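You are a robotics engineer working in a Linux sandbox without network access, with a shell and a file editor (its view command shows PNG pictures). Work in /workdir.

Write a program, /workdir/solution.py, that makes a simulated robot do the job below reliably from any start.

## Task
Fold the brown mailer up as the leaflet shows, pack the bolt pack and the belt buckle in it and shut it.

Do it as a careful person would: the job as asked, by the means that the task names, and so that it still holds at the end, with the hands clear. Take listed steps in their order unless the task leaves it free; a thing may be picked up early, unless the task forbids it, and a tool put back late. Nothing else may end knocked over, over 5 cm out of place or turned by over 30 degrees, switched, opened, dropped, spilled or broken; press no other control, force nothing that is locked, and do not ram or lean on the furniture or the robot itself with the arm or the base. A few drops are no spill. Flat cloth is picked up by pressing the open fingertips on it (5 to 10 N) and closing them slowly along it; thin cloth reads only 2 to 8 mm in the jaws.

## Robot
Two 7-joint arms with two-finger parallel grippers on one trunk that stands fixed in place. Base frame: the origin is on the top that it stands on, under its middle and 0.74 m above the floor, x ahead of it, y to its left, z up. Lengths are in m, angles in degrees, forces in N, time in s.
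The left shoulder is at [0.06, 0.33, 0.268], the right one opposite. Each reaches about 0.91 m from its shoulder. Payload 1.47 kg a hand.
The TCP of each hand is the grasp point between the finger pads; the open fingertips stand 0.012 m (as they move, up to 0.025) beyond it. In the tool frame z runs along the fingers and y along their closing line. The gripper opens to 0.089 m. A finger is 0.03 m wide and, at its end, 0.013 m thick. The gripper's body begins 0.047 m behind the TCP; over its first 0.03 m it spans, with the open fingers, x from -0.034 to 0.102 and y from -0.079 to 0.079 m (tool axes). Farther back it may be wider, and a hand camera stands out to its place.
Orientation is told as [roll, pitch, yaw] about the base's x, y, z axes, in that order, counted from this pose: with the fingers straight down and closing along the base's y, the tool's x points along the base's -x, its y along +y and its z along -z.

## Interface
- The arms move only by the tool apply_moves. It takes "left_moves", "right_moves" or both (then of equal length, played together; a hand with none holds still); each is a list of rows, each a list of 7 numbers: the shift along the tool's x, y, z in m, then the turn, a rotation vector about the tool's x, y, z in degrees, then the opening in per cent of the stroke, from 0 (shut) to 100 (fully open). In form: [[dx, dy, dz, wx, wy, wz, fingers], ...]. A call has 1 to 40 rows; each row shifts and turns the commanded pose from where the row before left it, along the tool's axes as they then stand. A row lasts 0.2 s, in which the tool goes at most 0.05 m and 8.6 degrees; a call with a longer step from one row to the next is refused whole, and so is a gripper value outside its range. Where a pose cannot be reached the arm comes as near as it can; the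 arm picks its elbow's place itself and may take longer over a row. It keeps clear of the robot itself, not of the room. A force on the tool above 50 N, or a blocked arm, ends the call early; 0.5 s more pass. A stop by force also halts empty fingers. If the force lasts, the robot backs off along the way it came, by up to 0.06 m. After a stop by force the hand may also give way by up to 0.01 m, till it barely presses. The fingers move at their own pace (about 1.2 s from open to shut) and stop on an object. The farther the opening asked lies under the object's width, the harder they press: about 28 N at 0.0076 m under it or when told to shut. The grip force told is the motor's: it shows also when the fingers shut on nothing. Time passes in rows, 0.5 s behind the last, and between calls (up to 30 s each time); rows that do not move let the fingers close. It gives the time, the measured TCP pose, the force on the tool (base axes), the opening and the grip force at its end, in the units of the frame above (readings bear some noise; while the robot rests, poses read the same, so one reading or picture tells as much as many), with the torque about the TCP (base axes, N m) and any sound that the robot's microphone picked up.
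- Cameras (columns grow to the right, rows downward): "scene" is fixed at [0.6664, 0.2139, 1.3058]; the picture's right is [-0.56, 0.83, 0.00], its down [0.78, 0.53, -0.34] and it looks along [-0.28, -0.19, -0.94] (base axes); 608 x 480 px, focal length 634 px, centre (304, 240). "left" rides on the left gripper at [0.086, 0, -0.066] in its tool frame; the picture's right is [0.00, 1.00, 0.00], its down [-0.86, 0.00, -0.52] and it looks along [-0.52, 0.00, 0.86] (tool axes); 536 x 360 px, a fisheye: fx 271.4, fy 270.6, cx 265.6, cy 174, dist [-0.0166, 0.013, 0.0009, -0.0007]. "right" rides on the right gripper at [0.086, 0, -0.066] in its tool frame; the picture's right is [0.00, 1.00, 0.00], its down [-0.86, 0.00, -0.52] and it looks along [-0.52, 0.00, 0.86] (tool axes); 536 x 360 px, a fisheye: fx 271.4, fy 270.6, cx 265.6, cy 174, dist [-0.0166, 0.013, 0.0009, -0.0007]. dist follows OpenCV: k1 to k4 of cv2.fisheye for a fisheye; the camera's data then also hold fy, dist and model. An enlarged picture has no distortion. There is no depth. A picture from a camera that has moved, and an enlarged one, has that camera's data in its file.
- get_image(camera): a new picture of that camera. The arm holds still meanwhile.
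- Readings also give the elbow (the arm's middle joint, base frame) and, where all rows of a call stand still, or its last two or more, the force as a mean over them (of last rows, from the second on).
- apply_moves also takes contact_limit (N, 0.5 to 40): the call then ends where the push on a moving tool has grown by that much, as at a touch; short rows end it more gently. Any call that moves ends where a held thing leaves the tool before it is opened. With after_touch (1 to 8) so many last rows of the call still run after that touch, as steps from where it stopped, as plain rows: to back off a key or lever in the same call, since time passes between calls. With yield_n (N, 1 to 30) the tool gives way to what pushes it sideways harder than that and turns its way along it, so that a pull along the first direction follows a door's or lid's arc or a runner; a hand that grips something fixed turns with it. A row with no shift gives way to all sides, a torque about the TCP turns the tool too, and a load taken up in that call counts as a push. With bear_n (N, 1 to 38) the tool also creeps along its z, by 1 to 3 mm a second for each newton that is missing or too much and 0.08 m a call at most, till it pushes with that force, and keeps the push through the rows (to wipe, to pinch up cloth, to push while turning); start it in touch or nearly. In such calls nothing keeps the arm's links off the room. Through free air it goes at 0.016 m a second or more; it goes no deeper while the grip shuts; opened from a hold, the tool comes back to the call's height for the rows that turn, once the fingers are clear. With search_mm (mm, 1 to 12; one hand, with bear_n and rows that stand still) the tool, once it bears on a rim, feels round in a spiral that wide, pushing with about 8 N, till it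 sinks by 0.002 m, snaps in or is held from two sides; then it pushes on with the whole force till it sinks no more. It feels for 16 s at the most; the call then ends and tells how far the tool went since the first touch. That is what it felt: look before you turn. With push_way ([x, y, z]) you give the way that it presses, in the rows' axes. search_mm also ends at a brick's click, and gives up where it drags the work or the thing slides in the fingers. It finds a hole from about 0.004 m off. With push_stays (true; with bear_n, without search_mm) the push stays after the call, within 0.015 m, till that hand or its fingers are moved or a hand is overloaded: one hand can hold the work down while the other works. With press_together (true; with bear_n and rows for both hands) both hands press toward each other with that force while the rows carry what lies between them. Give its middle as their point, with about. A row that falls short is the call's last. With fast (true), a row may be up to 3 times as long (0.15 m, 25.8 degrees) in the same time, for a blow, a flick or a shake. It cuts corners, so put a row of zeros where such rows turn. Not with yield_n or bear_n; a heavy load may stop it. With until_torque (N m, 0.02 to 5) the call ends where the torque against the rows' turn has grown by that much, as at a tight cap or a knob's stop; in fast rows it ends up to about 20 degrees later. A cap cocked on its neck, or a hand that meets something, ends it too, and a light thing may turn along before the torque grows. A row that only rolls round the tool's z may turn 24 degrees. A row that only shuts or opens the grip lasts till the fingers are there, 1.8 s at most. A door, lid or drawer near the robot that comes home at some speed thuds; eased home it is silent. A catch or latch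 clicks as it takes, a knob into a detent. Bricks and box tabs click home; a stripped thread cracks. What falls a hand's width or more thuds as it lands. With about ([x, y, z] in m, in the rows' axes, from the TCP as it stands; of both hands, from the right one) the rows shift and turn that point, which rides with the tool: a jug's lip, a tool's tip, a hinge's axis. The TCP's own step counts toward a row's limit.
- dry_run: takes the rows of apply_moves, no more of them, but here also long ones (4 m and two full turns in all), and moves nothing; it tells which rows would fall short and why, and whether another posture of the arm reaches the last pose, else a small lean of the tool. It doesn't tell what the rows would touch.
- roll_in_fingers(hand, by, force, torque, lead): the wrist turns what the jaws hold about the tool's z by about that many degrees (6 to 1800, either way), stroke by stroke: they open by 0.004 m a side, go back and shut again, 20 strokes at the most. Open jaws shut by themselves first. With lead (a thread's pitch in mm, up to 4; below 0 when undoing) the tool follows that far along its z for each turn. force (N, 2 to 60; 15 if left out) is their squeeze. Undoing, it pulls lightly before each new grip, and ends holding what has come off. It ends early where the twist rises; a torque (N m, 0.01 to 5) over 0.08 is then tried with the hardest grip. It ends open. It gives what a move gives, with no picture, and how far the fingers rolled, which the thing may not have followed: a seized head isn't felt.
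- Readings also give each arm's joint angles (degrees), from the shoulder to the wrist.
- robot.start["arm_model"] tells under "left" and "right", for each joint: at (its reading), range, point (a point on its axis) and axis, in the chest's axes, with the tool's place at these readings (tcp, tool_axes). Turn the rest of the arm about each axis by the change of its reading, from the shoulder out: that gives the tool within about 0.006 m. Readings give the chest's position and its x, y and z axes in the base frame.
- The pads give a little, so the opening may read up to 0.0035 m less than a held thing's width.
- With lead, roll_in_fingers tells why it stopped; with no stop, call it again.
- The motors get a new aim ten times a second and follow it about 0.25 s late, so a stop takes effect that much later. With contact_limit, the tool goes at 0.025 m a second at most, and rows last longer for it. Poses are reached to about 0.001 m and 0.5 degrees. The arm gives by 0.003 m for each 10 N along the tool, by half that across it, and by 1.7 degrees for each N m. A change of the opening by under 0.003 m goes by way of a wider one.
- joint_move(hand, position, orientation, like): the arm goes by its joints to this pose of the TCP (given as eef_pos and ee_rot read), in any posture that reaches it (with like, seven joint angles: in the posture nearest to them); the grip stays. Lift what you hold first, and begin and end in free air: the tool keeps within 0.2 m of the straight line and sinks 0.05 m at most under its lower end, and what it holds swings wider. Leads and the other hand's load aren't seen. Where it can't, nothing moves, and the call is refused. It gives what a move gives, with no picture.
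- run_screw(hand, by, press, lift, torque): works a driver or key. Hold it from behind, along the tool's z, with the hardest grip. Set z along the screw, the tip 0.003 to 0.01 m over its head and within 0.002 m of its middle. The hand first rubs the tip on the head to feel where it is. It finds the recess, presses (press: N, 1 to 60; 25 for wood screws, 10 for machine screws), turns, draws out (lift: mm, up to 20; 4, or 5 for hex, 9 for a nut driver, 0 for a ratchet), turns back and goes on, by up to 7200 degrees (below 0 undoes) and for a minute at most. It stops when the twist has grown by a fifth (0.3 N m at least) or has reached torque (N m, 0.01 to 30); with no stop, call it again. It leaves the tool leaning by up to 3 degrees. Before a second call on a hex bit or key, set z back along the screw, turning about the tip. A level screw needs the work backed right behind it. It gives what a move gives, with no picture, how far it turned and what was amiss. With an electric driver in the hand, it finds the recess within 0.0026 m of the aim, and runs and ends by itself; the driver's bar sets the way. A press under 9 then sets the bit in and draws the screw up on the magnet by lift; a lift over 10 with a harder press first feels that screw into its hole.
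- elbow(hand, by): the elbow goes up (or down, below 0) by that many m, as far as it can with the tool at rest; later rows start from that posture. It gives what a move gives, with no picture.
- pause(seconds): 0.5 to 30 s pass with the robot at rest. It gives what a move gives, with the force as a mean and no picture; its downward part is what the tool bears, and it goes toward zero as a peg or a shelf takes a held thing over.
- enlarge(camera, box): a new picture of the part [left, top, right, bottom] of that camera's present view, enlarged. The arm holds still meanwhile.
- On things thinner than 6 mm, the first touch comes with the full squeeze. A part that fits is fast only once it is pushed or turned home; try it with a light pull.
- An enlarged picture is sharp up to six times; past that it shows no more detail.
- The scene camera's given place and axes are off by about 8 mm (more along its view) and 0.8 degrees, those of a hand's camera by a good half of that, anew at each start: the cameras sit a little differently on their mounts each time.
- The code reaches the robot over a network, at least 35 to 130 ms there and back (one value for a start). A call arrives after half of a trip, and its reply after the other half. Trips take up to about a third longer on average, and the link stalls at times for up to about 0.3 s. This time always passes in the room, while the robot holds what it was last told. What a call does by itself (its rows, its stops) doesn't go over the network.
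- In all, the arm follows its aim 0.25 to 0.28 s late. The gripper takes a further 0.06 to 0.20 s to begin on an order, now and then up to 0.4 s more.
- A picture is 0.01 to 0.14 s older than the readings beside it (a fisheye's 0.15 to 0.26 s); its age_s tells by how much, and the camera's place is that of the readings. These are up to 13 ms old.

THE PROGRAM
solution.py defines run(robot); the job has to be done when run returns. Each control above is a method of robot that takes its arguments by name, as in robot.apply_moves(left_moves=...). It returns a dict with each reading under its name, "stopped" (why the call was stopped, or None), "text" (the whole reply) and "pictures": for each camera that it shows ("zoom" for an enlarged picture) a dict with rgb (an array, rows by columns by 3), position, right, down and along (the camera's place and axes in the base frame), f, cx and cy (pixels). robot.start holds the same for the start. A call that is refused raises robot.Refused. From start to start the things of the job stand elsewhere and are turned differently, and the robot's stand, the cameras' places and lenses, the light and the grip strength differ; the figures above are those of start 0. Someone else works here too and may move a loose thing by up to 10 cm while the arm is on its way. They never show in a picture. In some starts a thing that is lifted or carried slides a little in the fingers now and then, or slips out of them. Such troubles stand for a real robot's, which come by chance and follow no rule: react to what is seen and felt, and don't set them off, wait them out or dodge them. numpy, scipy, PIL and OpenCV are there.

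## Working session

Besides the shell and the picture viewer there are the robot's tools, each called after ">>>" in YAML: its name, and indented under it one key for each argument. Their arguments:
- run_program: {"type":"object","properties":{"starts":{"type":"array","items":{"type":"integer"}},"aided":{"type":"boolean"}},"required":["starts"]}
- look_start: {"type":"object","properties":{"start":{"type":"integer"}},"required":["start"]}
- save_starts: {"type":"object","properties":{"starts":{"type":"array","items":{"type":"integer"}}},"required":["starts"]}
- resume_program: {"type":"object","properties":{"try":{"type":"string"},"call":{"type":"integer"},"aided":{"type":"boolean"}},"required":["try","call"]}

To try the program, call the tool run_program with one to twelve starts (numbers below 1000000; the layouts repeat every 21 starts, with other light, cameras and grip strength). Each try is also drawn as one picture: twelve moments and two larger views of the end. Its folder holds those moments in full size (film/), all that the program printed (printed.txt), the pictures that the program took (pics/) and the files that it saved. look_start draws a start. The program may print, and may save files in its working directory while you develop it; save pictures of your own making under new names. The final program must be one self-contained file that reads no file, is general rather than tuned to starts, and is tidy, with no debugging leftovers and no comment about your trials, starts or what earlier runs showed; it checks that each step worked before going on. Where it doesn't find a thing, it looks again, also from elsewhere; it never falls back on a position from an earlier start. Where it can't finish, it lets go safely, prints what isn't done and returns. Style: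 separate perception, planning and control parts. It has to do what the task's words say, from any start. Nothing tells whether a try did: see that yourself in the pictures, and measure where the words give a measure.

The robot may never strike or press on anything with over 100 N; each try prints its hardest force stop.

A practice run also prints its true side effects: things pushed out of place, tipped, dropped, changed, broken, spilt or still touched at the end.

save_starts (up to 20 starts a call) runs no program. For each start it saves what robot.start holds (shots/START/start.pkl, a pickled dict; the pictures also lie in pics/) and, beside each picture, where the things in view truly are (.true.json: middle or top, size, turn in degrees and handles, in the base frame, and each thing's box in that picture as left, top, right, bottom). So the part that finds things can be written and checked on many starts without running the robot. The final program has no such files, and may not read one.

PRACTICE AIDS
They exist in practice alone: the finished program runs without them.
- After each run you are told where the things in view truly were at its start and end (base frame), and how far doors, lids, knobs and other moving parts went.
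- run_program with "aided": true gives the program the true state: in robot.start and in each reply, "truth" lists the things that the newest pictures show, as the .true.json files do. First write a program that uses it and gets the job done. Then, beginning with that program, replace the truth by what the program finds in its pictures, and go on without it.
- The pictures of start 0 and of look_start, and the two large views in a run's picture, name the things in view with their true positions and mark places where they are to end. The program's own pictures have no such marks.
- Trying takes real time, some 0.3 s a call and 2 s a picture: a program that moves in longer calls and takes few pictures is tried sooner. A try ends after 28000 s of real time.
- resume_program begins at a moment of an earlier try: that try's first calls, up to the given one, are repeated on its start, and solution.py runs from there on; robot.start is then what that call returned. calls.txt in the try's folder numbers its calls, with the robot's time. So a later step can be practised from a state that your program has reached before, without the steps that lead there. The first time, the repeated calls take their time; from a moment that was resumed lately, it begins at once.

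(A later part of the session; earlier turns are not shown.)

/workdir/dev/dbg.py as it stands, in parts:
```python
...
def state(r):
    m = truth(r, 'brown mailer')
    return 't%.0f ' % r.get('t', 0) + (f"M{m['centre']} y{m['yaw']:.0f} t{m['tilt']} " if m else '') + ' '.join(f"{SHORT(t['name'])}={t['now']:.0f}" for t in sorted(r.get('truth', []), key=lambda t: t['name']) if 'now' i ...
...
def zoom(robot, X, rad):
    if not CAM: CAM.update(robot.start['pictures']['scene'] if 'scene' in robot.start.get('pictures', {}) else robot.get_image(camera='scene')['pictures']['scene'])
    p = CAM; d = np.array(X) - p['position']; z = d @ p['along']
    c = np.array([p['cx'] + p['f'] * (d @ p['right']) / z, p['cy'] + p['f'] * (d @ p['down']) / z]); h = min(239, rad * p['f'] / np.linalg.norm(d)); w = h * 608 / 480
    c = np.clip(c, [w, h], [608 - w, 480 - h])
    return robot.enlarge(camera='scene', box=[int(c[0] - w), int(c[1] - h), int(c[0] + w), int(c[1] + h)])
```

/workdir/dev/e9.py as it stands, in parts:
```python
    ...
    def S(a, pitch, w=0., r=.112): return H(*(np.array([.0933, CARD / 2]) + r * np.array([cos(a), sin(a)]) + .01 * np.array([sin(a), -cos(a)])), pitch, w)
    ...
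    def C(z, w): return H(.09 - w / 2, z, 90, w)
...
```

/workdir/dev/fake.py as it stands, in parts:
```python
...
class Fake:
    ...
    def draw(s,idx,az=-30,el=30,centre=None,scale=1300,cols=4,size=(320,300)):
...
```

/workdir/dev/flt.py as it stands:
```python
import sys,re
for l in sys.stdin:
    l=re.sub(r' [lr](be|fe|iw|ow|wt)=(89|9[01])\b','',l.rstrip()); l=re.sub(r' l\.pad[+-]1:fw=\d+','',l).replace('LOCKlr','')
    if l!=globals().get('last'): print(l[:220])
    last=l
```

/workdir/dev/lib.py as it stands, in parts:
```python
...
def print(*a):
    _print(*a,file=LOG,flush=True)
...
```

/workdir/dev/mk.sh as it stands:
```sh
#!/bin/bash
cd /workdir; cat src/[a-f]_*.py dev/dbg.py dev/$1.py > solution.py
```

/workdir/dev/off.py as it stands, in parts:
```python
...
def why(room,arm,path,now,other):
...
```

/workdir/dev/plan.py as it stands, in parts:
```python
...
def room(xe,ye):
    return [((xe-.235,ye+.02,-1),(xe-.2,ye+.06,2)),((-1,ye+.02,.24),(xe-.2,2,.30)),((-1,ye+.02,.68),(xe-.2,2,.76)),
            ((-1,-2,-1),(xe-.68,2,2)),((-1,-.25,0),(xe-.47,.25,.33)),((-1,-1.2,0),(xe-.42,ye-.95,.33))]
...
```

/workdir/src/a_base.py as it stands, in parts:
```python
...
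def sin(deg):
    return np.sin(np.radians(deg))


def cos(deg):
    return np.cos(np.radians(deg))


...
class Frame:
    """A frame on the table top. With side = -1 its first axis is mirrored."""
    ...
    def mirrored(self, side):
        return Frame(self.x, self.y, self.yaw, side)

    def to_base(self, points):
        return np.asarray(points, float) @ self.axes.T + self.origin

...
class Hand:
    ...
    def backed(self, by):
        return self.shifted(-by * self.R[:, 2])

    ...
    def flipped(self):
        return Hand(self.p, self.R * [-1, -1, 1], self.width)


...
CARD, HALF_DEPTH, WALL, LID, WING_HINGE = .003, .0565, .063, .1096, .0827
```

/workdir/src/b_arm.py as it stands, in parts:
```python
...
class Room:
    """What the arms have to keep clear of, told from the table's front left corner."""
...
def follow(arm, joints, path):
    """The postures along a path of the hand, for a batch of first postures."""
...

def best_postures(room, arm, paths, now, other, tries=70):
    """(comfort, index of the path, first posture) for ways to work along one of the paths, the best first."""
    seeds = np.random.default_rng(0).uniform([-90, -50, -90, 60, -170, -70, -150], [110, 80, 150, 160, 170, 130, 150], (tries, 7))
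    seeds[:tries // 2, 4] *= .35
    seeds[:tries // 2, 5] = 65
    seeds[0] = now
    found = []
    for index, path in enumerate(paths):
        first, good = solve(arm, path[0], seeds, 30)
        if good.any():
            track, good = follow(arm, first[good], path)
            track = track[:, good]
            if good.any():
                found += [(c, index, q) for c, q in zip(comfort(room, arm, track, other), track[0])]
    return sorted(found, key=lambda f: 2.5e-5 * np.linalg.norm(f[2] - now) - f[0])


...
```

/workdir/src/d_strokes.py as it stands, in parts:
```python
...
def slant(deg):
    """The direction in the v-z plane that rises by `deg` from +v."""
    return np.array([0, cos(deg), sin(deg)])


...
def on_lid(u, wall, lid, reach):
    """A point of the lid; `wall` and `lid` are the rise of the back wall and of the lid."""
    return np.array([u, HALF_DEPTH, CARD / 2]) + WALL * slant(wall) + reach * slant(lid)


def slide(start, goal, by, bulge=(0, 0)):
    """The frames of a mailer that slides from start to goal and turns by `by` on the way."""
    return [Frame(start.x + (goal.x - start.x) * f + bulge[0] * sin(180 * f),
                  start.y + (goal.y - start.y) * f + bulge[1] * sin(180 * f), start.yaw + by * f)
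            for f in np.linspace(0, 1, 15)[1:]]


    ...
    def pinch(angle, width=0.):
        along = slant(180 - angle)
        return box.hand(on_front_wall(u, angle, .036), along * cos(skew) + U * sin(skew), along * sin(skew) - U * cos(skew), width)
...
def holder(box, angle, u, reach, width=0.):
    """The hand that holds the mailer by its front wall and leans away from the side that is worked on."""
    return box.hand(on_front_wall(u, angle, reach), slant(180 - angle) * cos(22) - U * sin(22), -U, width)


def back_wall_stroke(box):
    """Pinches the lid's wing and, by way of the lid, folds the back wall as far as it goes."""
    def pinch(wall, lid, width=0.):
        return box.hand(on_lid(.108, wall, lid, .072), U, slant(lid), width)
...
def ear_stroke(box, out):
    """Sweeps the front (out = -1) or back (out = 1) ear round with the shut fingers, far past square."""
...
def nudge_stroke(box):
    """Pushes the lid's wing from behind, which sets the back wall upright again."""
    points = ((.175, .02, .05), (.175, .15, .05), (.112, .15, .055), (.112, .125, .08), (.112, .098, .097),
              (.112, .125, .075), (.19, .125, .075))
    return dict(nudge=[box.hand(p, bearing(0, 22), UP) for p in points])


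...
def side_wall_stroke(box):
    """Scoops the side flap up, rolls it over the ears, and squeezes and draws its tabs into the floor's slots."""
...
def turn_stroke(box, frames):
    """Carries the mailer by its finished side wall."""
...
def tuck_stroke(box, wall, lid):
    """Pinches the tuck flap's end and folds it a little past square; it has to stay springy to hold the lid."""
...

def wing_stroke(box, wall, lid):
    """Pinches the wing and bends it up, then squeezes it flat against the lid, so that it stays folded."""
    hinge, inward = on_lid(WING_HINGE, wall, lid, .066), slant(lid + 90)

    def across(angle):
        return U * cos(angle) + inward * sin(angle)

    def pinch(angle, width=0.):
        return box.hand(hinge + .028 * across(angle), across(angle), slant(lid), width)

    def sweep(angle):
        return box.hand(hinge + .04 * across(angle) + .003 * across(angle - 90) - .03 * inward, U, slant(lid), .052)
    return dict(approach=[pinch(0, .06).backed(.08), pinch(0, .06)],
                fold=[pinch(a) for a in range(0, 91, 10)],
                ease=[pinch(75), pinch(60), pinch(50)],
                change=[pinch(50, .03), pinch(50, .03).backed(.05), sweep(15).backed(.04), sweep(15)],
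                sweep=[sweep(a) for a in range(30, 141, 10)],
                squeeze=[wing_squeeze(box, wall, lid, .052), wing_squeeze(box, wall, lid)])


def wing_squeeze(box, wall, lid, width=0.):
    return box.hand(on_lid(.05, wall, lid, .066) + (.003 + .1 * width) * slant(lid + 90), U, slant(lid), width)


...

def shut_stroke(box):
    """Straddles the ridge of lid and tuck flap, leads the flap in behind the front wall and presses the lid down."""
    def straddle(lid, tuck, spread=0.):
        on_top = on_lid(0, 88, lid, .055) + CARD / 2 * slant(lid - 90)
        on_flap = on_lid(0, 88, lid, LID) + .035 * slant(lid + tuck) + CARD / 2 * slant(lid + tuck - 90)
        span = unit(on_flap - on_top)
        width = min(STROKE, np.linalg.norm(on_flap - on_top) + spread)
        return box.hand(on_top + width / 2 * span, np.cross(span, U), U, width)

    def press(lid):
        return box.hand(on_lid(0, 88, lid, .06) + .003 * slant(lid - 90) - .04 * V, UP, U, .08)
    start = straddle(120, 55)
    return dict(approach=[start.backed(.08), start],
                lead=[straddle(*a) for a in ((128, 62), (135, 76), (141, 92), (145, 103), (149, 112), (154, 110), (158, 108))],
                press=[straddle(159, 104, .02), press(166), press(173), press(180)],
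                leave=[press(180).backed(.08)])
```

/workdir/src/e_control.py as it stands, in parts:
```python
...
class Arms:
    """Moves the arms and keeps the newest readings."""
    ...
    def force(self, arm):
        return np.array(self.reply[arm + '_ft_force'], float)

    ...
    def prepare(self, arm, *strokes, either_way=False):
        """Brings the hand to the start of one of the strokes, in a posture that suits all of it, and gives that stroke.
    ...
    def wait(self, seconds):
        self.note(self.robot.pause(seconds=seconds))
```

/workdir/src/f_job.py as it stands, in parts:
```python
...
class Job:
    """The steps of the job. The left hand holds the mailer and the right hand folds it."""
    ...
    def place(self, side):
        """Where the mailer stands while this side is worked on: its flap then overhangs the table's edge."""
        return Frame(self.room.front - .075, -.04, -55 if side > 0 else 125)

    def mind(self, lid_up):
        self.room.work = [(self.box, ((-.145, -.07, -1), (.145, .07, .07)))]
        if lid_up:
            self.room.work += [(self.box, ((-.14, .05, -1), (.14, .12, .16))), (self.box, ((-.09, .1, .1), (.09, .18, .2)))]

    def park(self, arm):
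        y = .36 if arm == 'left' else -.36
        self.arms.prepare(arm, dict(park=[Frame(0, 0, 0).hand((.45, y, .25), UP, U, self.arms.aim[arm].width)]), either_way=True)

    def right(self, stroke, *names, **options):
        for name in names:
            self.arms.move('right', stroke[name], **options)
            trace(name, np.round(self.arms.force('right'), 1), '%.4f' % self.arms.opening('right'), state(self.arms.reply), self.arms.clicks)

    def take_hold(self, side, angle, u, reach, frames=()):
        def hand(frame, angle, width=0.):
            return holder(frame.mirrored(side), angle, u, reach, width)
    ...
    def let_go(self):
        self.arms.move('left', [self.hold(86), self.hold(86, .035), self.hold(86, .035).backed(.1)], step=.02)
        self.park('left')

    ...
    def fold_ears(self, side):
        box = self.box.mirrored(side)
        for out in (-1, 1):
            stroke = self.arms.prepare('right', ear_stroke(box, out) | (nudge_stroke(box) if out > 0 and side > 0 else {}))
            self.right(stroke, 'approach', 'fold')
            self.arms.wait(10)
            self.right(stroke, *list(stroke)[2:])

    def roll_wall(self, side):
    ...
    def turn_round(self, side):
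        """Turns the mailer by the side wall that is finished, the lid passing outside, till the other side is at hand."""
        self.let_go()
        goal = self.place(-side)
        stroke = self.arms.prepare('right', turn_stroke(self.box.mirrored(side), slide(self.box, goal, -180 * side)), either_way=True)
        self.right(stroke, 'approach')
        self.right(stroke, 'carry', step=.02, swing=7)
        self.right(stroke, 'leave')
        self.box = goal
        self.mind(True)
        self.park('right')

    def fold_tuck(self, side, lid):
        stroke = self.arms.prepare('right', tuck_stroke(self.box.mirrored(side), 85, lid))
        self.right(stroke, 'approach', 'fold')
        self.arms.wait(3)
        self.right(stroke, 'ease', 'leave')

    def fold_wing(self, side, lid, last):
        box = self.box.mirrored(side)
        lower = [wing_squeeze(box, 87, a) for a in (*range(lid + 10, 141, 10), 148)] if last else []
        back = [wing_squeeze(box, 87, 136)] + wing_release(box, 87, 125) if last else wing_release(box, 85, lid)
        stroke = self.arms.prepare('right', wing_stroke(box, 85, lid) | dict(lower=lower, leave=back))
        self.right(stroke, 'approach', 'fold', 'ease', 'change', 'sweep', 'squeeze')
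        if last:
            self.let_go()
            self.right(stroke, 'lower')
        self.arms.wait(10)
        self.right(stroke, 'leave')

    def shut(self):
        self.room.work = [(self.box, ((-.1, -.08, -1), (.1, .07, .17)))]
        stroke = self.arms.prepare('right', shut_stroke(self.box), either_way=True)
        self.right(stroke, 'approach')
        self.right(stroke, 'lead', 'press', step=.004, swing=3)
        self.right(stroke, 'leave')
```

View /workdir/pics/a.png

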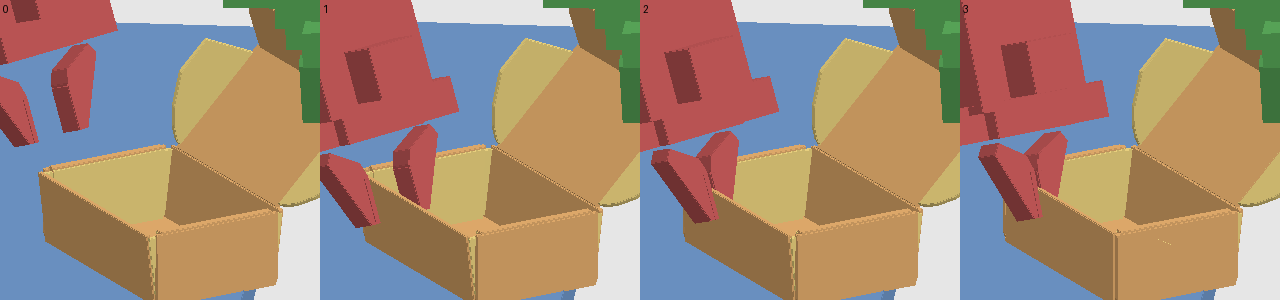

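```bash
cd /workdir; python - <<'EOF'
p='/workdir/src/d_strokes.py'; s=open(p).read()
s=s.replace("fold=[pinch(a) for a in range(0, 91, 10)],\n                ease=[pinch(75), pinch(60), pinch(50)],\n                change=[pinch(50, .03), pinch(50, .03).backed(.05),","fold=[pinch(a) for a in range(0, 81, 10)],\n                ease=[pinch(60), pinch(45)],\n                change=[pinch(45, .03), pinch(45, .03).backed(.05),")
open(p,'w').write(s)
EOF
cat > dev/t12.py <<'EOF'
exec(open('/workdir/dev/off.py').read())
from multiprocessing import Pool
J={'left':np.array([-81,-41,60,126,35,80,145.]),'right':np.array([-40,-20,31,126,11,71,-14.])}
def ev(a):
    stage,C,(dx,y,yaw)=a; room=Room(*C); B=Frame(C[0]-dx,y,yaw); side=-1 if stage=='B' else 1; M=B.mirrored(side)
    room.work=[(B,((-.145,-.07,-1),(.145,.07,.07)))]+[(B,((-.14,.05,-1),(.14,.12,.16))),(B,((-.09,.1,.1),(.09,.18,.2)))]
    u,r={'A':(-.05,.028),'B':(-.043,.028),'C':(-.043,.036)}[stage]
    h=holder(M,85,u,r,.04); b=best_postures(room,'left',[[h.backed(.07),h,holder(M,90,u,r)]+[holder(M,80,u,r)]*(stage=='A')],J['left'],None)
    if not b: return a,'no holder'
    q=follow('left',b[0][2],[h.backed(.07),holder(M,90,u,r)])[0][-1,0]; out=['L%.0f'%(1000*b[0][0])]
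    def f(n,S,o=q,both=False):
        P=sum(S.values(),[]); c=best_postures(room,'right',[P]+[[x.flipped() for x in P]]*both,J['right'],o); out.append(n+('%.0f'%(1000*c[0][0]) if c else '-'))
    if stage=='A': f('back',back_wall_stroke(M))
    if stage in'AB':
        f('fe',ear_stroke(M,-1)); f('be',ear_stroke(M,1)|(nudge_stroke(M) if side>0 else {})); f('roll',side_wall_stroke(M))
    if stage=='B': f('tuck',tuck_stroke(M,85,48)); f('wing',wing_stroke(M,85,48))
    if stage=='C':
        f('wing',wing_stroke(M,85,48)); f('all',wing_stroke(M,85,48)|dict(l=[wing_squeeze(M,87,e) for e in(70,100,125,148)]),None); room.work=room.work[:1]; f('shut',shut_stroke(B),None,True)
    return a,' '.join(out)
if __name__=='__main__':
    L=[(sys.argv[1],C,p) for p in eval(sys.argv[2]) for C in eval(sys.argv[3] if len(sys.argv)>3 else '[(.31,.39),(.36,.39),(.36,.54)]')]
    for a,r in Pool(2).imap(ev,L): print(a[2],a[1],r)
EOF
export OMP_NUM_THREADS=1 OPENBLAS_NUM_THREADS=1; time python dev/t12.py A "[(.075,y,w) for y in(-.04,-.08) for w in(-55,-45,-35)]"; python dev/t12.py B "[(.075,y,w) for y in(-.04,-.08) for w in(125,135,145)]"; python dev/t12.py C "[(.075,y,w) for y in(0,-.04) for w in(-55,-40,-25)]"
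```

```text
(0.075, -0.04, -55) (0.31, 0.39) L-3 back40 fe31 be24 roll18
(0.075, -0.04, -55) (0.36, 0.39) L10 back40 fe31 be24 roll20
(0.075, -0.04, -55) (0.36, 0.54) L33 back40 fe31 be24 roll26
(0.075, -0.04, -45) (0.31, 0.39) L-25 back40 fe40 be24 roll22
(0.075, -0.04, -45) (0.36, 0.39) L13 back- fe40 be24 roll33
(0.075, -0.04, -45) (0.36, 0.54) L18 back- fe40 be24 roll33
(0.075, -0.04, -35) (0.31, 0.39) L-35 back- fe40 be24 roll24
(0.075, -0.04, -35) (0.36, 0.39) L7 back- fe40 be24 roll33
(0.075, -0.04, -35) (0.36, 0.54) L7 back- fe40 be24 roll33
(0.075, -0.08, -55) (0.31, 0.39) L-16 back40 fe31 be24 roll22
(0.075, -0.08, -55) (0.36, 0.39) L16 back40 fe31 be24 roll17
(0.075, -0.08, -55) (0.36, 0.54) L34 back40 fe31 be24 roll17
(0.075, -0.08, -45) (0.31, 0.39) L-26 back40 fe40 be24 roll22
(0.075, -0.08, -45) (0.36, 0.39) L18 back- fe40 be24 roll25
(0.075, -0.08, -45) (0.36, 0.54) L18 back- fe40 be24 roll25
(0.075, -0.08, -35) (0.31, 0.39) L-22 back- fe40 be24 roll26
(0.075, -0.08, -35) (0.36, 0.39) L7 back- fe40 be24 roll33
(0.075, -0.08, -35) (0.36, 0.54) L7 back- fe40 be24 roll32
(0.075, -0.04, 125) (0.31, 0.39) L4 fe40 be20 roll27 tuck7 wing23
(0.075, -0.04, 125) (0.36, 0.39) L16 fe40 be20 roll28 tuck12 wing23
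(0.075, -0.04, 125) (0.36, 0.54) L24 fe40 be20 roll27 tuck10 wing23
(0.075, -0.04, 135) (0.31, 0.39) L10 fe40 be20 roll27 tuck22 wing38
(0.075, -0.04, 135) (0.36, 0.39) L5 fe40 be20 roll28 tuck28 wing38
(0.075, -0.04, 135) (0.36, 0.54) L18 fe40 be20 roll27 tuck26 wing35
(0.075, -0.04, 145) (0.31, 0.39) L14 fe40 be22 roll27 tuck30 wing40
(0.075, -0.04, 145) (0.36, 0.39) L2 fe40 be22 roll27 tuck40 wing40
(0.075, -0.04, 145) (0.36, 0.54) L21 fe40 be22 roll28 tuck40 wing40
(0.075, -0.08, 125) (0.31, 0.39) L16 fe40 be20 roll28 tuck4 wing23
(0.075, -0.08, 125) (0.36, 0.39) L21 fe40 be20 roll27 tuck7 wing23
(0.075, -0.08, 125) (0.36, 0.54) L32 fe40 be20 roll27 tuck7 wing23
(0.075, -0.08, 135) (0.31, 0.39) L22 fe40 be20 roll27 tuck5 wing38
(0.075, -0.08, 135) (0.36, 0.39) L-3 fe40 be20 roll28 tuck10 wing38
(0.075, -0.08, 135) (0.36, 0.54) L35 fe40 be20 roll27 tuck1 wing36
(0.075, -0.08, 145) (0.31, 0.39) L24 fe40 be22 roll27 tuck40 wing40
(0.075, -0.08, 145) (0.36, 0.39) L18 fe40 be22 roll28 tuck40 wing40
(0.075, -0.08, 145) (0.36, 0.54) L40 fe40 be22 roll28 tuck40 wing40
(0.075, 0, -55) (0.31, 0.39) L-6 wing28 all3 shut40
(0.075, 0, -55) (0.36, 0.39) L14 wing38 all2 shut40
(0.075, 0, -55) (0.36, 0.54) L38 wing38 all2 shut40
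(0.075, 0, -40) (0.31, 0.39) L-7 wing40 all3 shut40
(0.075, 0, -40) (0.36, 0.39) L9 wing40 all11 shut40
(0.075, 0, -40) (0.36, 0.54) L25 wing40 all11 shut40
(0.075, 0, -25) (0.31, 0.39) L-30 wing39 all6 shut40
(0.075, 0, -25) (0.36, 0.39) L8 wing- all- shut40
(0.075, 0, -25) (0.36, 0.54) L8 wing- all- shut40
(0.075, -0.04, -55) (0.31, 0.39) L5 wing27 all-28 shut40
(0.075, -0.04, -55) (0.36, 0.39) L20 wing35 all-2 shut40
(0.075, -0.04, -55) (0.36, 0.54) L40 wing35 all-2 shut40
(0.075, -0.04, -40) (0.31, 0.39) L-22 wing40 all11 shut37
(0.075, -0.04, -40) (0.36, 0.39) L17 wing40 all4 shut40
(0.075, -0.04, -40) (0.36, 0.54) L17 wing40 all4 shut40
(0.075, -0.04, -25) (0.31, 0.39) L-27 wing40 all7 shut35
(0.075, -0.04, -25) (0.36, 0.39) L8 wing- all- shut40
(0.075, -0.04, -25) (0.36, 0.54) L8 wing- all- shut40
real	0m6.900s
user	0m11.931s
sys	0m1.006s
```

```bash
cd /workdir; export OMP_NUM_THREADS=1 OPENBLAS_NUM_THREADS=1; sed -i 's/def best_postures(room, arm, paths, now, other, tries=70)/def best_postures(room, arm, paths, now, other, tries=140)/' src/b_arm.py; python dev/t12.py A "[(d,y,w) for d in (.06,.05) for y in(0,-.04,-.08) for w in(-70,-62,-55)]" "[(.31,.39),(.36,.39)]"; python - <<'EOF'
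exec(open('/workdir/dev/off.py').read())
for C,dx,y,yaw in(((.31,.39),.06,-.04,-62),((.36,.39),.06,-.04,-62),((.31,.39),.06,-.08,-62)):
    M=Frame(C[0]-dx,y,yaw); why(Room(*C),'left',[holder(M,85,-.05,.028).backed(.07),holder(M,90,-.05,.028),holder(M,80,-.05,.028)],np.zeros(7),None)
EOF
```

```text
(0.06, 0, -70) (0.31, 0.39) L-0 back30 fe31 be20 roll7
(0.06, 0, -70) (0.36, 0.39) L3 back30 fe31 be20 roll20
(0.06, 0, -62) (0.31, 0.39) L-2 back40 fe31 be24 roll15
(0.06, 0, -62) (0.36, 0.39) L18 back40 fe31 be24 roll28
(0.06, 0, -55) (0.31, 0.39) L-1 back40 fe34 be24 roll26
(0.06, 0, -55) (0.36, 0.39) L19 back40 fe34 be24 roll33
(0.06, -0.04, -70) (0.31, 0.39) L-0 back30 fe31 be20 roll8
(0.06, -0.04, -70) (0.36, 0.39) L23 back30 fe31 be20 roll16
(0.06, -0.04, -62) (0.31, 0.39) L-2 back40 fe31 be24 roll16
(0.06, -0.04, -62) (0.36, 0.39) L25 back40 fe31 be24 roll26
(0.06, -0.04, -55) (0.31, 0.39) L3 back40 fe34 be24 roll19
(0.06, -0.04, -55) (0.36, 0.39) L23 back40 fe34 be24 roll29
(0.06, -0.08, -70) (0.31, 0.39) L3 back30 fe31 be20 roll21
(0.06, -0.08, -70) (0.36, 0.39) L31 back30 fe31 be20 roll19
(0.06, -0.08, -62) (0.31, 0.39) L16 back40 fe31 be24 roll16
(0.06, -0.08, -62) (0.36, 0.39) L28 back40 fe31 be24 roll21
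(0.06, -0.08, -55) (0.31, 0.39) L-1 back40 fe34 be24 roll19
(0.06, -0.08, -55) (0.36, 0.39) L15 back40 fe34 be24 roll25
(0.05, 0, -70) (0.31, 0.39) L10 back35 fe31 be24 roll8
(0.05, 0, -70) (0.36, 0.39) L7 back35 fe31 be24 roll23
(0.05, 0, -62) (0.31, 0.39) L8 back40 fe31 be24 roll22
(0.05, 0, -62) (0.36, 0.39) L20 back40 fe31 be24 roll28
(0.05, 0, -55) (0.31, 0.39) L9 back40 fe38 be24 roll31
(0.05, 0, -55) (0.36, 0.39) L20 back34 fe38 be24 roll33
(0.05, -0.04, -70) (0.31, 0.39) L7 back35 fe31 be24 roll8
(0.05, -0.04, -70) (0.36, 0.39) L24 back35 fe31 be24 roll23
(0.05, -0.04, -62) (0.31, 0.39) L8 back40 fe31 be24 roll13
(0.05, -0.04, -62) (0.36, 0.39) L26 back40 fe31 be24 roll28
(0.05, -0.04, -55) (0.31, 0.39) L10 back40 fe38 be24 roll22
(0.05, -0.04, -55) (0.36, 0.39) L26 back37 fe38 be24 roll33
(0.05, -0.08, -70) (0.31, 0.39) L13 back35 fe31 be24 roll3
(0.05, -0.08, -70) (0.36, 0.39) L31 back35 fe31 be24 roll21
(0.05, -0.08, -62) (0.31, 0.39) L23 back40 fe31 be24 roll16
(0.05, -0.08, -62) (0.36, 0.39) L33 back40 fe31 be24 roll20
(0.05, -0.08, -55) (0.31, 0.39) L9 back40 fe38 be24 roll18
(0.05, -0.08, -55) (0.36, 0.39) L15 back37 fe38 be24 roll20
  why -0.002 [  -9.  -37.   70.  147. -124.  -36.  -43.] [ -27.  -34.   94.  144. -118.  -22.  -45.] J6min 15 J4 144-149 lim 32 fix6=0.020@3/4:s-9 fix7=-0.002@3/4:s4
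  why 0.026 [ -20.  -30.   73.  144. -125.  -33.  -51.] [ -42.  -26.  102.  141. -123.  -18.  -50.] J6min 16 J4 141-146 lim 35 
  why 0.016 [ -30.   49.  109.  155.  -81.   56. -106.] [-10.  42.  87. 149. -93.  52. -97.] J6min 44 J4 149-155 lim 26 fix0=0.018@0/4:s-20 fix6=0.021@3/4:s-3 fix7=0.016@3/4:s7
```

```bash
cd /workdir; export OMP_NUM_THREADS=1 OPENBLAS_NUM_THREADS=1; python - <<'EOF'
p='/workdir/src/d_strokes.py'; s=open(p).read()
a=s.index('def wing_stroke'); b=s.index('def shut_stroke')
s=s[:a]+'''def on_wing(wall, lid, angle, reach):
    """A point of the wing, and the direction in which the wing stands from its hinge."""
    across = U * cos(angle) + slant(lid + 90) * sin(angle)
    return on_lid(WING_HINGE, wall, lid, .066) + reach * across, across


def wing_bend_stroke(box, wall, lid):
    """Pinches the wing and bends it up."""
    def pinch(angle, width=0.):
        return box.hand(*on_wing(wall, lid, angle, .028), slant(lid), width)
    return dict(approach=[pinch(0, .06).backed(.08), pinch(0, .06)],
                fold=[pinch(a) for a in range(0, 81, 10)],
                ease=[pinch(60), pinch(45)],
                leave=[pinch(45, .03), pinch(45, .03).backed(.06)])


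def wing_squeeze_stroke(box, wall, lid, lower):
    """Sweeps the wing over with one finger and squeezes it against the lid, so that it stays folded.

    With `lower`, the same grip then tips the lid forwards."""
    def sweep(angle):
        tip = on_wing(wall, lid, angle, .04)[0] + .003 * on_wing(wall, lid, angle - 90, 0)[1]
        return box.hand(tip - .03 * slant(lid + 90), U, slant(lid), .052)

    def squeeze(rise, width=0.):
        return box.hand(on_lid(.05, wall, rise, .066) + (.003 + .1 * width) * slant(rise + 90), U, slant(rise), width)
    rest = 125 if lower else lid
    return dict(approach=[sweep(15).backed(.05), sweep(15)],
                sweep=[sweep(a) for a in range(30, 141, 10)],
                squeeze=[squeeze(lid, .052), squeeze(lid)],
                lower=[squeeze(a) for a in np.linspace(lid, 148, 11) if lower],
                leave=[squeeze(136)] * lower + [squeeze(rest), squeeze(rest, .04), squeeze(rest, .04).backed(.1)])


'''+s[b:]
open(p,'w').write(s)
p='/workdir/src/f_job.py'; s=open(p).read()
a=s.index('    def fold_wing'); b=s.index('    def shut')
s=s[:a]+'''    def fold_wing(self, side, lid, last):
        box = self.box.mirrored(side)
        stroke = self.arms.prepare('right', wing_bend_stroke(box, 85, lid))
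        self.right(stroke, *stroke)
        stroke = self.arms.prepare('right', wing_squeeze_stroke(box, 86, lid, last))
        self.right(stroke, 'approach', 'sweep', 'squeeze')
        if last:
            self.let_go()
            self.right(stroke, 'lower')
        self.arms.wait(10)
        self.right(stroke, 'leave')

'''+s[b:]
open(p,'w').write(s)
p='/workdir/dev/t12.py'; s=open(p).read()
s=s.replace("f('wing',wing_stroke(M,85,48))\n","f('wing',wing_bend_stroke(M,85,48)); f('sq',wing_squeeze_stroke(M,85,48,False))\n").replace("f('wing',wing_stroke(M,85,48)); f('all',wing_stroke(M,85,48)|dict(l=[wing_squeeze(M,87,e) for e in(70,100,125,148)]),None)","room.table=((-1,-2,-.1),(*C,.005)); f('wing',wing_bend_stroke(M,85,48)); f('all',wing_squeeze_stroke(M,85,48,True))")
open(p,'w').write(s)
EOF
python dev/t12.py B "[(d,y,w) for d in (.085,) for y in(-.07,-.1) for w in(140,147,155)]"; python dev/t12.py C "[(d,y,w) for d in (.06,.075) for y in(-.04,-.07) for w in(-60,-50)]" "[(.31,.39),(.36,.39)]"
```

```text
(0.085, -0.07, 140) (0.31, 0.39) L29 fe40 be20 roll28 tuck32 wing40 sq40
(0.085, -0.07, 140) (0.36, 0.39) L20 fe40 be20 roll28 tuck31 wing40 sq40
(0.085, -0.07, 140) (0.36, 0.54) L39 fe40 be20 roll28 tuck24 wing40 sq40
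(0.085, -0.07, 147) (0.31, 0.39) L36 fe40 be22 roll28 tuck36 wing40 sq40
(0.085, -0.07, 147) (0.36, 0.39) L23 fe40 be22 roll28 tuck40 wing40 sq40
(0.085, -0.07, 147) (0.36, 0.54) L39 fe40 be22 roll28 tuck40 wing40 sq40
(0.085, -0.07, 155) (0.31, 0.39) L14 fe40 be24 roll28 tuck40 wing40 sq40
(0.085, -0.07, 155) (0.36, 0.39) L28 fe40 be24 roll28 tuck40 wing40 sq40
(0.085, -0.07, 155) (0.36, 0.54) L40 fe40 be24 roll28 tuck40 wing40 sq40
(0.085, -0.1, 140) (0.31, 0.39) L40 fe40 be20 roll27 tuck24 wing40 sq40
(0.085, -0.1, 140) (0.36, 0.39) L32 fe40 be20 roll28 tuck26 wing40 sq40
(0.085, -0.1, 140) (0.36, 0.54) L38 fe40 be20 roll28 tuck15 wing39 sq40
(0.085, -0.1, 147) (0.31, 0.39) L26 fe40 be22 roll27 tuck40 wing40 sq40
(0.085, -0.1, 147) (0.36, 0.39) L40 fe40 be22 roll28 tuck40 wing40 sq40
(0.085, -0.1, 147) (0.36, 0.54) L40 fe40 be22 roll28 tuck40 wing40 sq40
(0.085, -0.1, 155) (0.31, 0.39) L3 fe40 be24 roll28 tuck40 wing40 sq40
(0.085, -0.1, 155) (0.36, 0.39) L31 fe40 be24 roll28 tuck40 wing40 sq40
(0.085, -0.1, 155) (0.36, 0.54) L40 fe40 be24 roll28 tuck40 wing40 sq40
(0.06, -0.04, -60) (0.31, 0.39) L9 wing27 all23 shut40
(0.06, -0.04, -60) (0.36, 0.39) L30 wing40 all24 shut40
(0.06, -0.04, -50) (0.31, 0.39) L3 wing38 all25 shut40
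(0.06, -0.04, -50) (0.36, 0.39) L31 wing40 all26 shut40
(0.06, -0.07, -60) (0.31, 0.39) L15 wing26 all23 shut35
(0.06, -0.07, -60) (0.36, 0.39) L34 wing36 all26 shut40
(0.06, -0.07, -50) (0.31, 0.39) L-3 wing34 all26 shut33
(0.06, -0.07, -50) (0.36, 0.39) L22 wing40 all26 shut40
(0.075, -0.04, -60) (0.31, 0.39) L-1 wing22 all21 shut40
(0.075, -0.04, -60) (0.36, 0.39) L29 wing33 all23 shut40
(0.075, -0.04, -50) (0.31, 0.39) L-8 wing33 all26 shut40
(0.075, -0.04, -50) (0.36, 0.39) L19 wing40 all25 shut40
(0.075, -0.07, -60) (0.31, 0.39) L0 wing22 all20 shut34
(0.075, -0.07, -60) (0.36, 0.39) L33 wing35 all24 shut40
(0.075, -0.07, -50) (0.31, 0.39) L-10 wing30 all26 shut31
(0.075, -0.07, -50) (0.36, 0.39) L21 wing40 all27 shut39
```

```bash
cd /workdir; export OMP_NUM_THREADS=1 OPENBLAS_NUM_THREADS=1; python - <<'EOF'
p='/workdir/src/f_job.py'; s=open(p).read()
s=s.replace("        return Frame(self.room.front - .075, -.04, -55 if side > 0 else 125)","        return Frame(min(.29, self.room.front - .053), -.07, -60) if side > 0 else Frame(self.room.front - .085, -.085, 147)")
s=s.replace("        stroke = self.arms.prepare('right', turn_stroke(self.box.mirrored(side), slide(self.box, goal, -180 * side)), either_way=True)","        frames = slide(self.box, goal, -side * (side * (self.box.yaw - goal.yaw) % 360))\n        stroke = self.arms.prepare('right', turn_stroke(self.box.mirrored(side), frames), either_way=True)")
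open(p,'w').write(s)
EOF
cat > dev/e10.py <<'EOF'
def snap(job, name):
    A = job.arms
    if hasattr(A.robot, 'enlarge'): trace('  zoom', name, state(zoom(A.robot, job.box.to_base((0, .03, .07)), .17)))
def run(robot, corner=(.36, .54)):
    A = Arms(robot, Room(*corner)); A.aim['left'].width = 0; job = Job(A, None); job.box = Frame(.285, -.039, -55); job.mind(True)
    job.hold = lambda a, w=0.: holder(job.box, a, -.05, .028, w)
    try:
        job.turn_round(1); snap(job, 'turned'); job.take_hold(-1, 85, -.043, .028); job.fold_ears(-1); snap(job, 'ears'); job.roll_wall(-1); snap(job, 'rolled')
        job.fold_tuck(-1, 48); snap(job, 'tuck'); job.fold_wing(-1, 48, False); snap(job, 'wing'); job.turn_round(-1); snap(job, 'turned')
        job.take_hold(1, 85, -.043, .036); job.fold_wing(1, 48, True); snap(job, 'wing'); job.shut(); job.park('right'); snap(job, 'shut')
    except Trouble as e: trace(e, state(A.reply), A.force('right'), A.force('left')); snap(job, 'fail')
EOF
dev/mk.sh e10; cat > dev/t11.py <<'EOF'
exec(open('/workdir/dev/off.py').read()); exec(open('/workdir/dev/fake.py').read()); exec(open('/workdir/dev/e10.py').read())
trace=lambda *a:print('  >>',*a[:3]) if a[0]=='prepare' or isinstance(a[0],Trouble) else None
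J={'left':[-81,-41,60,126,35,80,145],'right':[-40,-20,31,126,11,71,-14]}
ang={'fw':130,'bw':142,'l':-37,**{s+p:90 for s in 'lr' for p in('ow','wt','iw')},**{s+p:91 for s in 'lr' for p in('fe','be')},'tf':108,'llw':168}
F=Fake(14,pose=(.29,-.07,-60),ang=ang,mu=.7,joints=J); F.m.body_mass[1]+=.1; A=Arms(F,Room(.36,.54)); job=Job(A,None); job.box=job.place(1); job.mind(True)
try: job.take_hold(1,85,-.043,.036); job.fold_wing(1,48,True); job.shut()
except Trouble as e: print(e)
n=len(F.film); F.draw(list(range(max(0,n-8),n)),scale=1200,az=-75,el=15,centre=(.29,-.07,.1))
EOF
python dev/t11.py 2>&1 | python dev/flt.py | tail -22
```

```text
  >> prepare left [ -40.   39.  111.  154.  -75.   46. -114.]
t8 M[0.29, -0.07, 0.002] y-60 t0 bw=83 fw=82 llw=99 l=-38 tf=63 |  LOCKrl
t10 M[0.29, -0.07, 0.002] y-60 t0 bw=83 fw=83 llw=99 l=-38 tf=63 |  LOCKrl
t11 M[0.29, -0.07, 0.002] y-60 t0 bw=83 fw=85 llw=99 l=-38 tf=63 | LOCKrl
t12 M[0.29, -0.07, 0.002] y-60 t0 bw=83 fw=90 llw=99 l=-38 tf=63 | LOCKrl
  >> prepare right [ -26.   53.   19.   93.   45.  105. -103.]
t14 M[0.29, -0.07, 0.002] y-60 t0 bw=83 fw=90 llw=99 l=-38 tf=63 | LOCKrl
t16 M[0.29, -0.07, 0.002] y-60 t0 bw=83 fw=90 llw=99 l=-38 tf=63 | LOCKrl
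t20 M[0.29, -0.07, 0.002] y-60 t0 bw=86 fw=90 llw=99 l=-37 rlw=80 tf=63 | r.pad+1:rlw=17 r.pad-1:rlw=18 LOCKrl
t22 M[0.29, -0.07, 0.002] y-60 t0 bw=85 fw=90 llw=99 l=-37 rlw=45 tf=63 | r.pad+1:rlw=16 r.pad-1:rlw=21 LOCKrl
t24 M[0.29, -0.07, 0.002] y-60 t0 bw=83 fw=90 llw=99 l=-38 rlw=38 tf=63 | r.pad+1:rlw=7 r.pad-1:rlw=7 LOCKrl
  why 0.005 [ 129.  -74. -124.   95.   18.   86.  -82.] [ 102.  -82. -113.  119.    0.   80. -149.] J6min 63 J4 95-135 lim 7 fix5=0.005@27/34:s-23 table=0.009@27/34:s-6
the right arm finds no way to its work
```

View /workdir/pics/a.png

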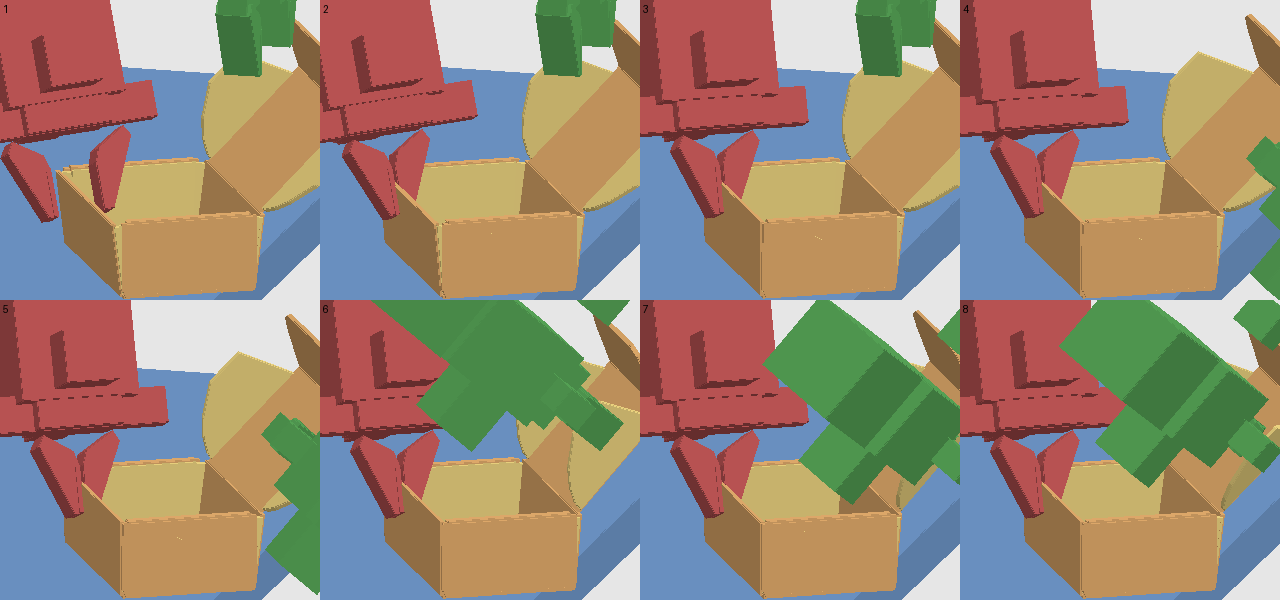

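```bash
cd /workdir; export OMP_NUM_THREADS=1 OPENBLAS_NUM_THREADS=1; python - <<'EOF'
p='/workdir/src/d_strokes.py'; s=open(p).read()
s=s.replace("        return box.hand(on_lid(.05, wall, rise, .066) + (.003 + .1 * width) * slant(rise + 90), U, slant(rise), width)","        tip = on_lid(.05, wall, rise, .066) + (.003 + .1 * width) * slant(rise + 90)\n        return box.hand(tip, U + .3 * lower * slant(rise), slant(rise), width)")
open(p,'w').write(s)
EOF
dev/mk.sh e10; python dev/t11.py 2>&1 | python dev/flt.py | tail -16
```

```text
  >> prepare right [-55.  81.  62.  95.  10.  84. -76.]
t27 M[0.29, -0.07, 0.002] y-60 t0 bw=83 fw=90 llw=99 l=-38 rlw=38 tf=63 | LOCKrl
t29 M[0.29, -0.07, 0.002] y-60 t0 bw=83 fw=90 llw=99 l=-38 rlw=38 tf=63 | LOCKrl
t32 M[0.29, -0.068, 0.002] y-59 t0 bw=85 fw=90 llw=99 l=-38 rlw=135 tf=63 | r.f-1:rlw=3 r.pad-1:rlw=3 LOCKrl
t33 M[0.29, -0.07, 0.003] y-60 t0 bw=88 fw=90 llw=99 l=-40 rlw=180 tf=63 | r.pad-1:rlw=4 r.pad+1:l=8 LOCKrl
t35 M[0.289, -0.07, 0.003] y-60 t0 bw=87 fw=83 llw=99 l=-39 rlw=180 tf=63 | r.pad+1:l=14 r.pad-1:l=9 r.pad-1:rlw=9 r.pad+1:rlw=4 LOCKrl
  >> prepare left [-64. -28.  50. 125.  22.  75. -24.]
t44 M[0.292, -0.067, 0.002] y-60 t0 bw=91 fw=83 llw=99 l=58 rlw=180 tf=63 | r.pad+1:l=8 r.pad-1:l=6 r.pad+1:rlw=5 r.pad-1:rlw=7 LOCKrl
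t54 M[0.292, -0.067, 0.002] y-60 t0 bw=91 fw=83 llw=99 l=58 rlw=180 tf=63 | r.pad+1:l=8 r.pad-1:l=3 r.pad+1:rlw=2 r.pad-1:rlw=7 LOCKrl
t58 M[0.29, -0.067, 0.002] y-62 t0 bw=86 fw=83 llw=99 l=34 rlw=106 tf=63 | r.pad+1:l=15 r.pad-1:l=8 r.pad+1:rlw=5 r.pad-1:rlw=9 LOCKrl
  >> prepare right [-12.  43.  72.  93. -19. 107. -52.]
t61 M[0.29, -0.067, 0.002] y-62 t0 bw=86 fw=83 llw=99 l=34 rlw=106 tf=63 |  LOCKrl
t63 M[0.29, -0.067, 0.002] y-62 t0 bw=87 fw=83 llw=99 l=35 rlw=106 tf=63 |  LOCKrl
t69 M[0.296, -0.064, 0.002] y-61 t0 bw=90 fw=83 llw=99 l=70 rlw=106 tf=97 | r.pad+1:l=6 r.pad-1:tf=4 LOCKrl
t72 M[0.294, -0.065, 0.002] y-61 t0 bw=92 fw=83 llw=99 l=86 rlw=106 tf=92 | r.pad+1:l=9 r.f+1:l=1 LOCKrl
t74 M[0.294, -0.065, 0.002] y-61 t0 bw=92 fw=83 llw=99 l=86 rlw=106 tf=92 | r.pad+1:l=1 LOCKrl
```

View /workdir/pics/a.png

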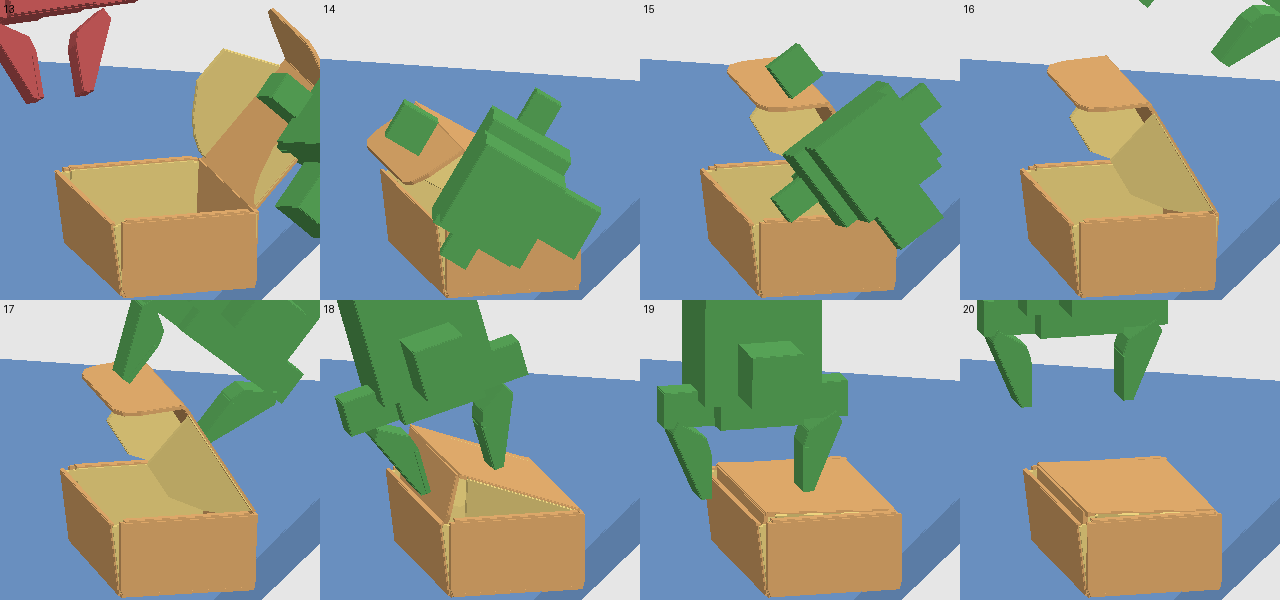

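>>> resume_program:
  try: "036_start14"
  call: 130
  aided: true

```text
start 14: the program ran to its end; ended at 547 s after 118 calls; force stops 0; side effects: none; picture: runs/037_start14/film.png
truly, at the start (base frame, m): brown mailer middle [0.216, 0.062, 0.002], turned 71.0 degrees; bolt pack middle [0.129, -0.211, 0.009], turned -74.0 degrees; brown mailer inside top [0.213, 0.063, 0.003], turned 71.0 degrees; belt buckle middle [0.263, 0.376, 0.011], turned 87.0 degrees; brown mailer front wall middle [0.299, 0.033, 0.002], turned to 0.0 degrees (shut 90.0, open 0.0); brown mailer left front ear middle [0.261, -0.075, 0.002], turned to -0.0 degrees (shut 90.0, open 0.0); brown mailer right front ear middle [0.336, 0.142, 0.002], turned to -0.0 degrees (shut 90.0, open 0.0); brown mailer left outer wall middle [0.175, -0.056, 0.002], turned to -0.0 degrees (shut 90.0, open 0.0); brown mailer left wall top middle [0.164, -0.089, 0.002], turned to 0.0 degrees (shut 90.0, open 0.0); brown mailer left inner wall middle [0.153, -0.122, 0.002], turned to 0.0 degrees (shut 90.0, open 0.0); brown mailer right outer wall middle [0.257, 0.18, 0.002], turned to -0.0 degrees (shut 90.0, open 0.0); brown mailer right inner wall middle [0.28, 0.245, 0.002], turned to 0.0 degrees (shut 90.0, open 0.0); brown mailer right wall top middle [0.269, 0.213, 0.002], turned to 0.0 degrees (shut 90.0, open 0.0); brown mailer back wall middle [0.133, 0.091, 0.002], turned to -0.0 degrees (shut 90.0, open 0.0); brown mailer left back ear middle [0.097, -0.018, 0.002], turned to 0.0 degrees (shut 90.0, open 0.0); brown mailer right back ear middle [0.172, 0.199, 0.002], turned to 0.0 degrees (shut 90.0, open 0.0)
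truly, at the end (base frame, m): brown mailer middle [0.292, -0.067, 0.002], turned -60.0 degrees; bolt pack middle [0.129, -0.211, 0.009], turned -74.0 degrees; brown mailer inside top [0.296, -0.065, 0.003], turned -60.0 degrees; belt buckle middle [0.263, 0.376, 0.011], turned 87.0 degrees; memory key middle [0.28, -0.419, 0.014], turned 82.0 degrees; brown mailer right lid wing middle [0.33, -0.134, 0.086], turned to 103.2 degrees (shut 90.0, open 0.0); brown mailer right wall top middle [0.337, -0.145, 0.065], turned to 86.2 degrees (shut 90.0, open 0.0); memory key middle [0.28, -0.477, 0.014], turned 86.0 degrees; brown mailer right outer wall middle [0.338, -0.148, 0.033], turned to 89.6 degrees (shut 90.0, open 0.0); brown mailer right inner wall middle [0.335, -0.142, 0.034], turned to 93.1 degrees (shut 90.0, open 0.0); brown mailer right back ear middle [0.364, -0.13, 0.031], turned to 89.5 degrees (shut 90.0, open 0.0); memory key middle [0.28, -0.535, 0.014], turned 90.0 degrees; switch slider middle [0.205, -0.419, 0.017], turned 102.0 degrees; brown mailer tuck flap middle [0.247, -0.093, 0.134], turned to 53.7 degrees (shut 90.0, open 0.0); brown mailer lid middle [0.305, -0.059, 0.102], turned to 46.3 degrees (shut 90.0, open 0.0); switch slider middle [0.205, -0.477, 0.017], turned 96.0 degrees
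truly, parts that move: brown mailer front wall turns from 90 (shut) to 0 (open) degrees: 0 at the start, 0 to 89.9 on the way, 88.2 at the end; brown mailer left front ear turns from 90 (shut) to 0 (open) degrees: -0 at the start, -0 to 154.7 on the way, 89.5 at the end; brown mailer right front ear turns from 90 (shut) to 0 (open) degrees: -0 at the start, -0 to 89.8 on the way, 89.5 at the end; brown mailer left outer wall turns from 90 (shut) to 0 (open) degrees: -0 at the start, -0 to 90.5 on the way, 89.5 at the end; brown mailer left wall top turns from 90 (shut) to 0 (open) degrees: 0 at the start, 0 to 98 on the way, 92.3 at the end; brown mailer left inner wall turns from 90 (shut) to 0 (open) degrees: 0 at the start, 0 to 109.7 on the way, 87 at the end; brown mailer right outer wall turns from 90 (shut) to 0 (open) degrees: -0 at the start, -0 to 90.3 on the way, 89.6 at the end; brown mailer right inner wall turns from 90 (shut) to 0 (open) degrees: 0 at the start, 0 to 109.2 on the way, 93.1 at the end
```

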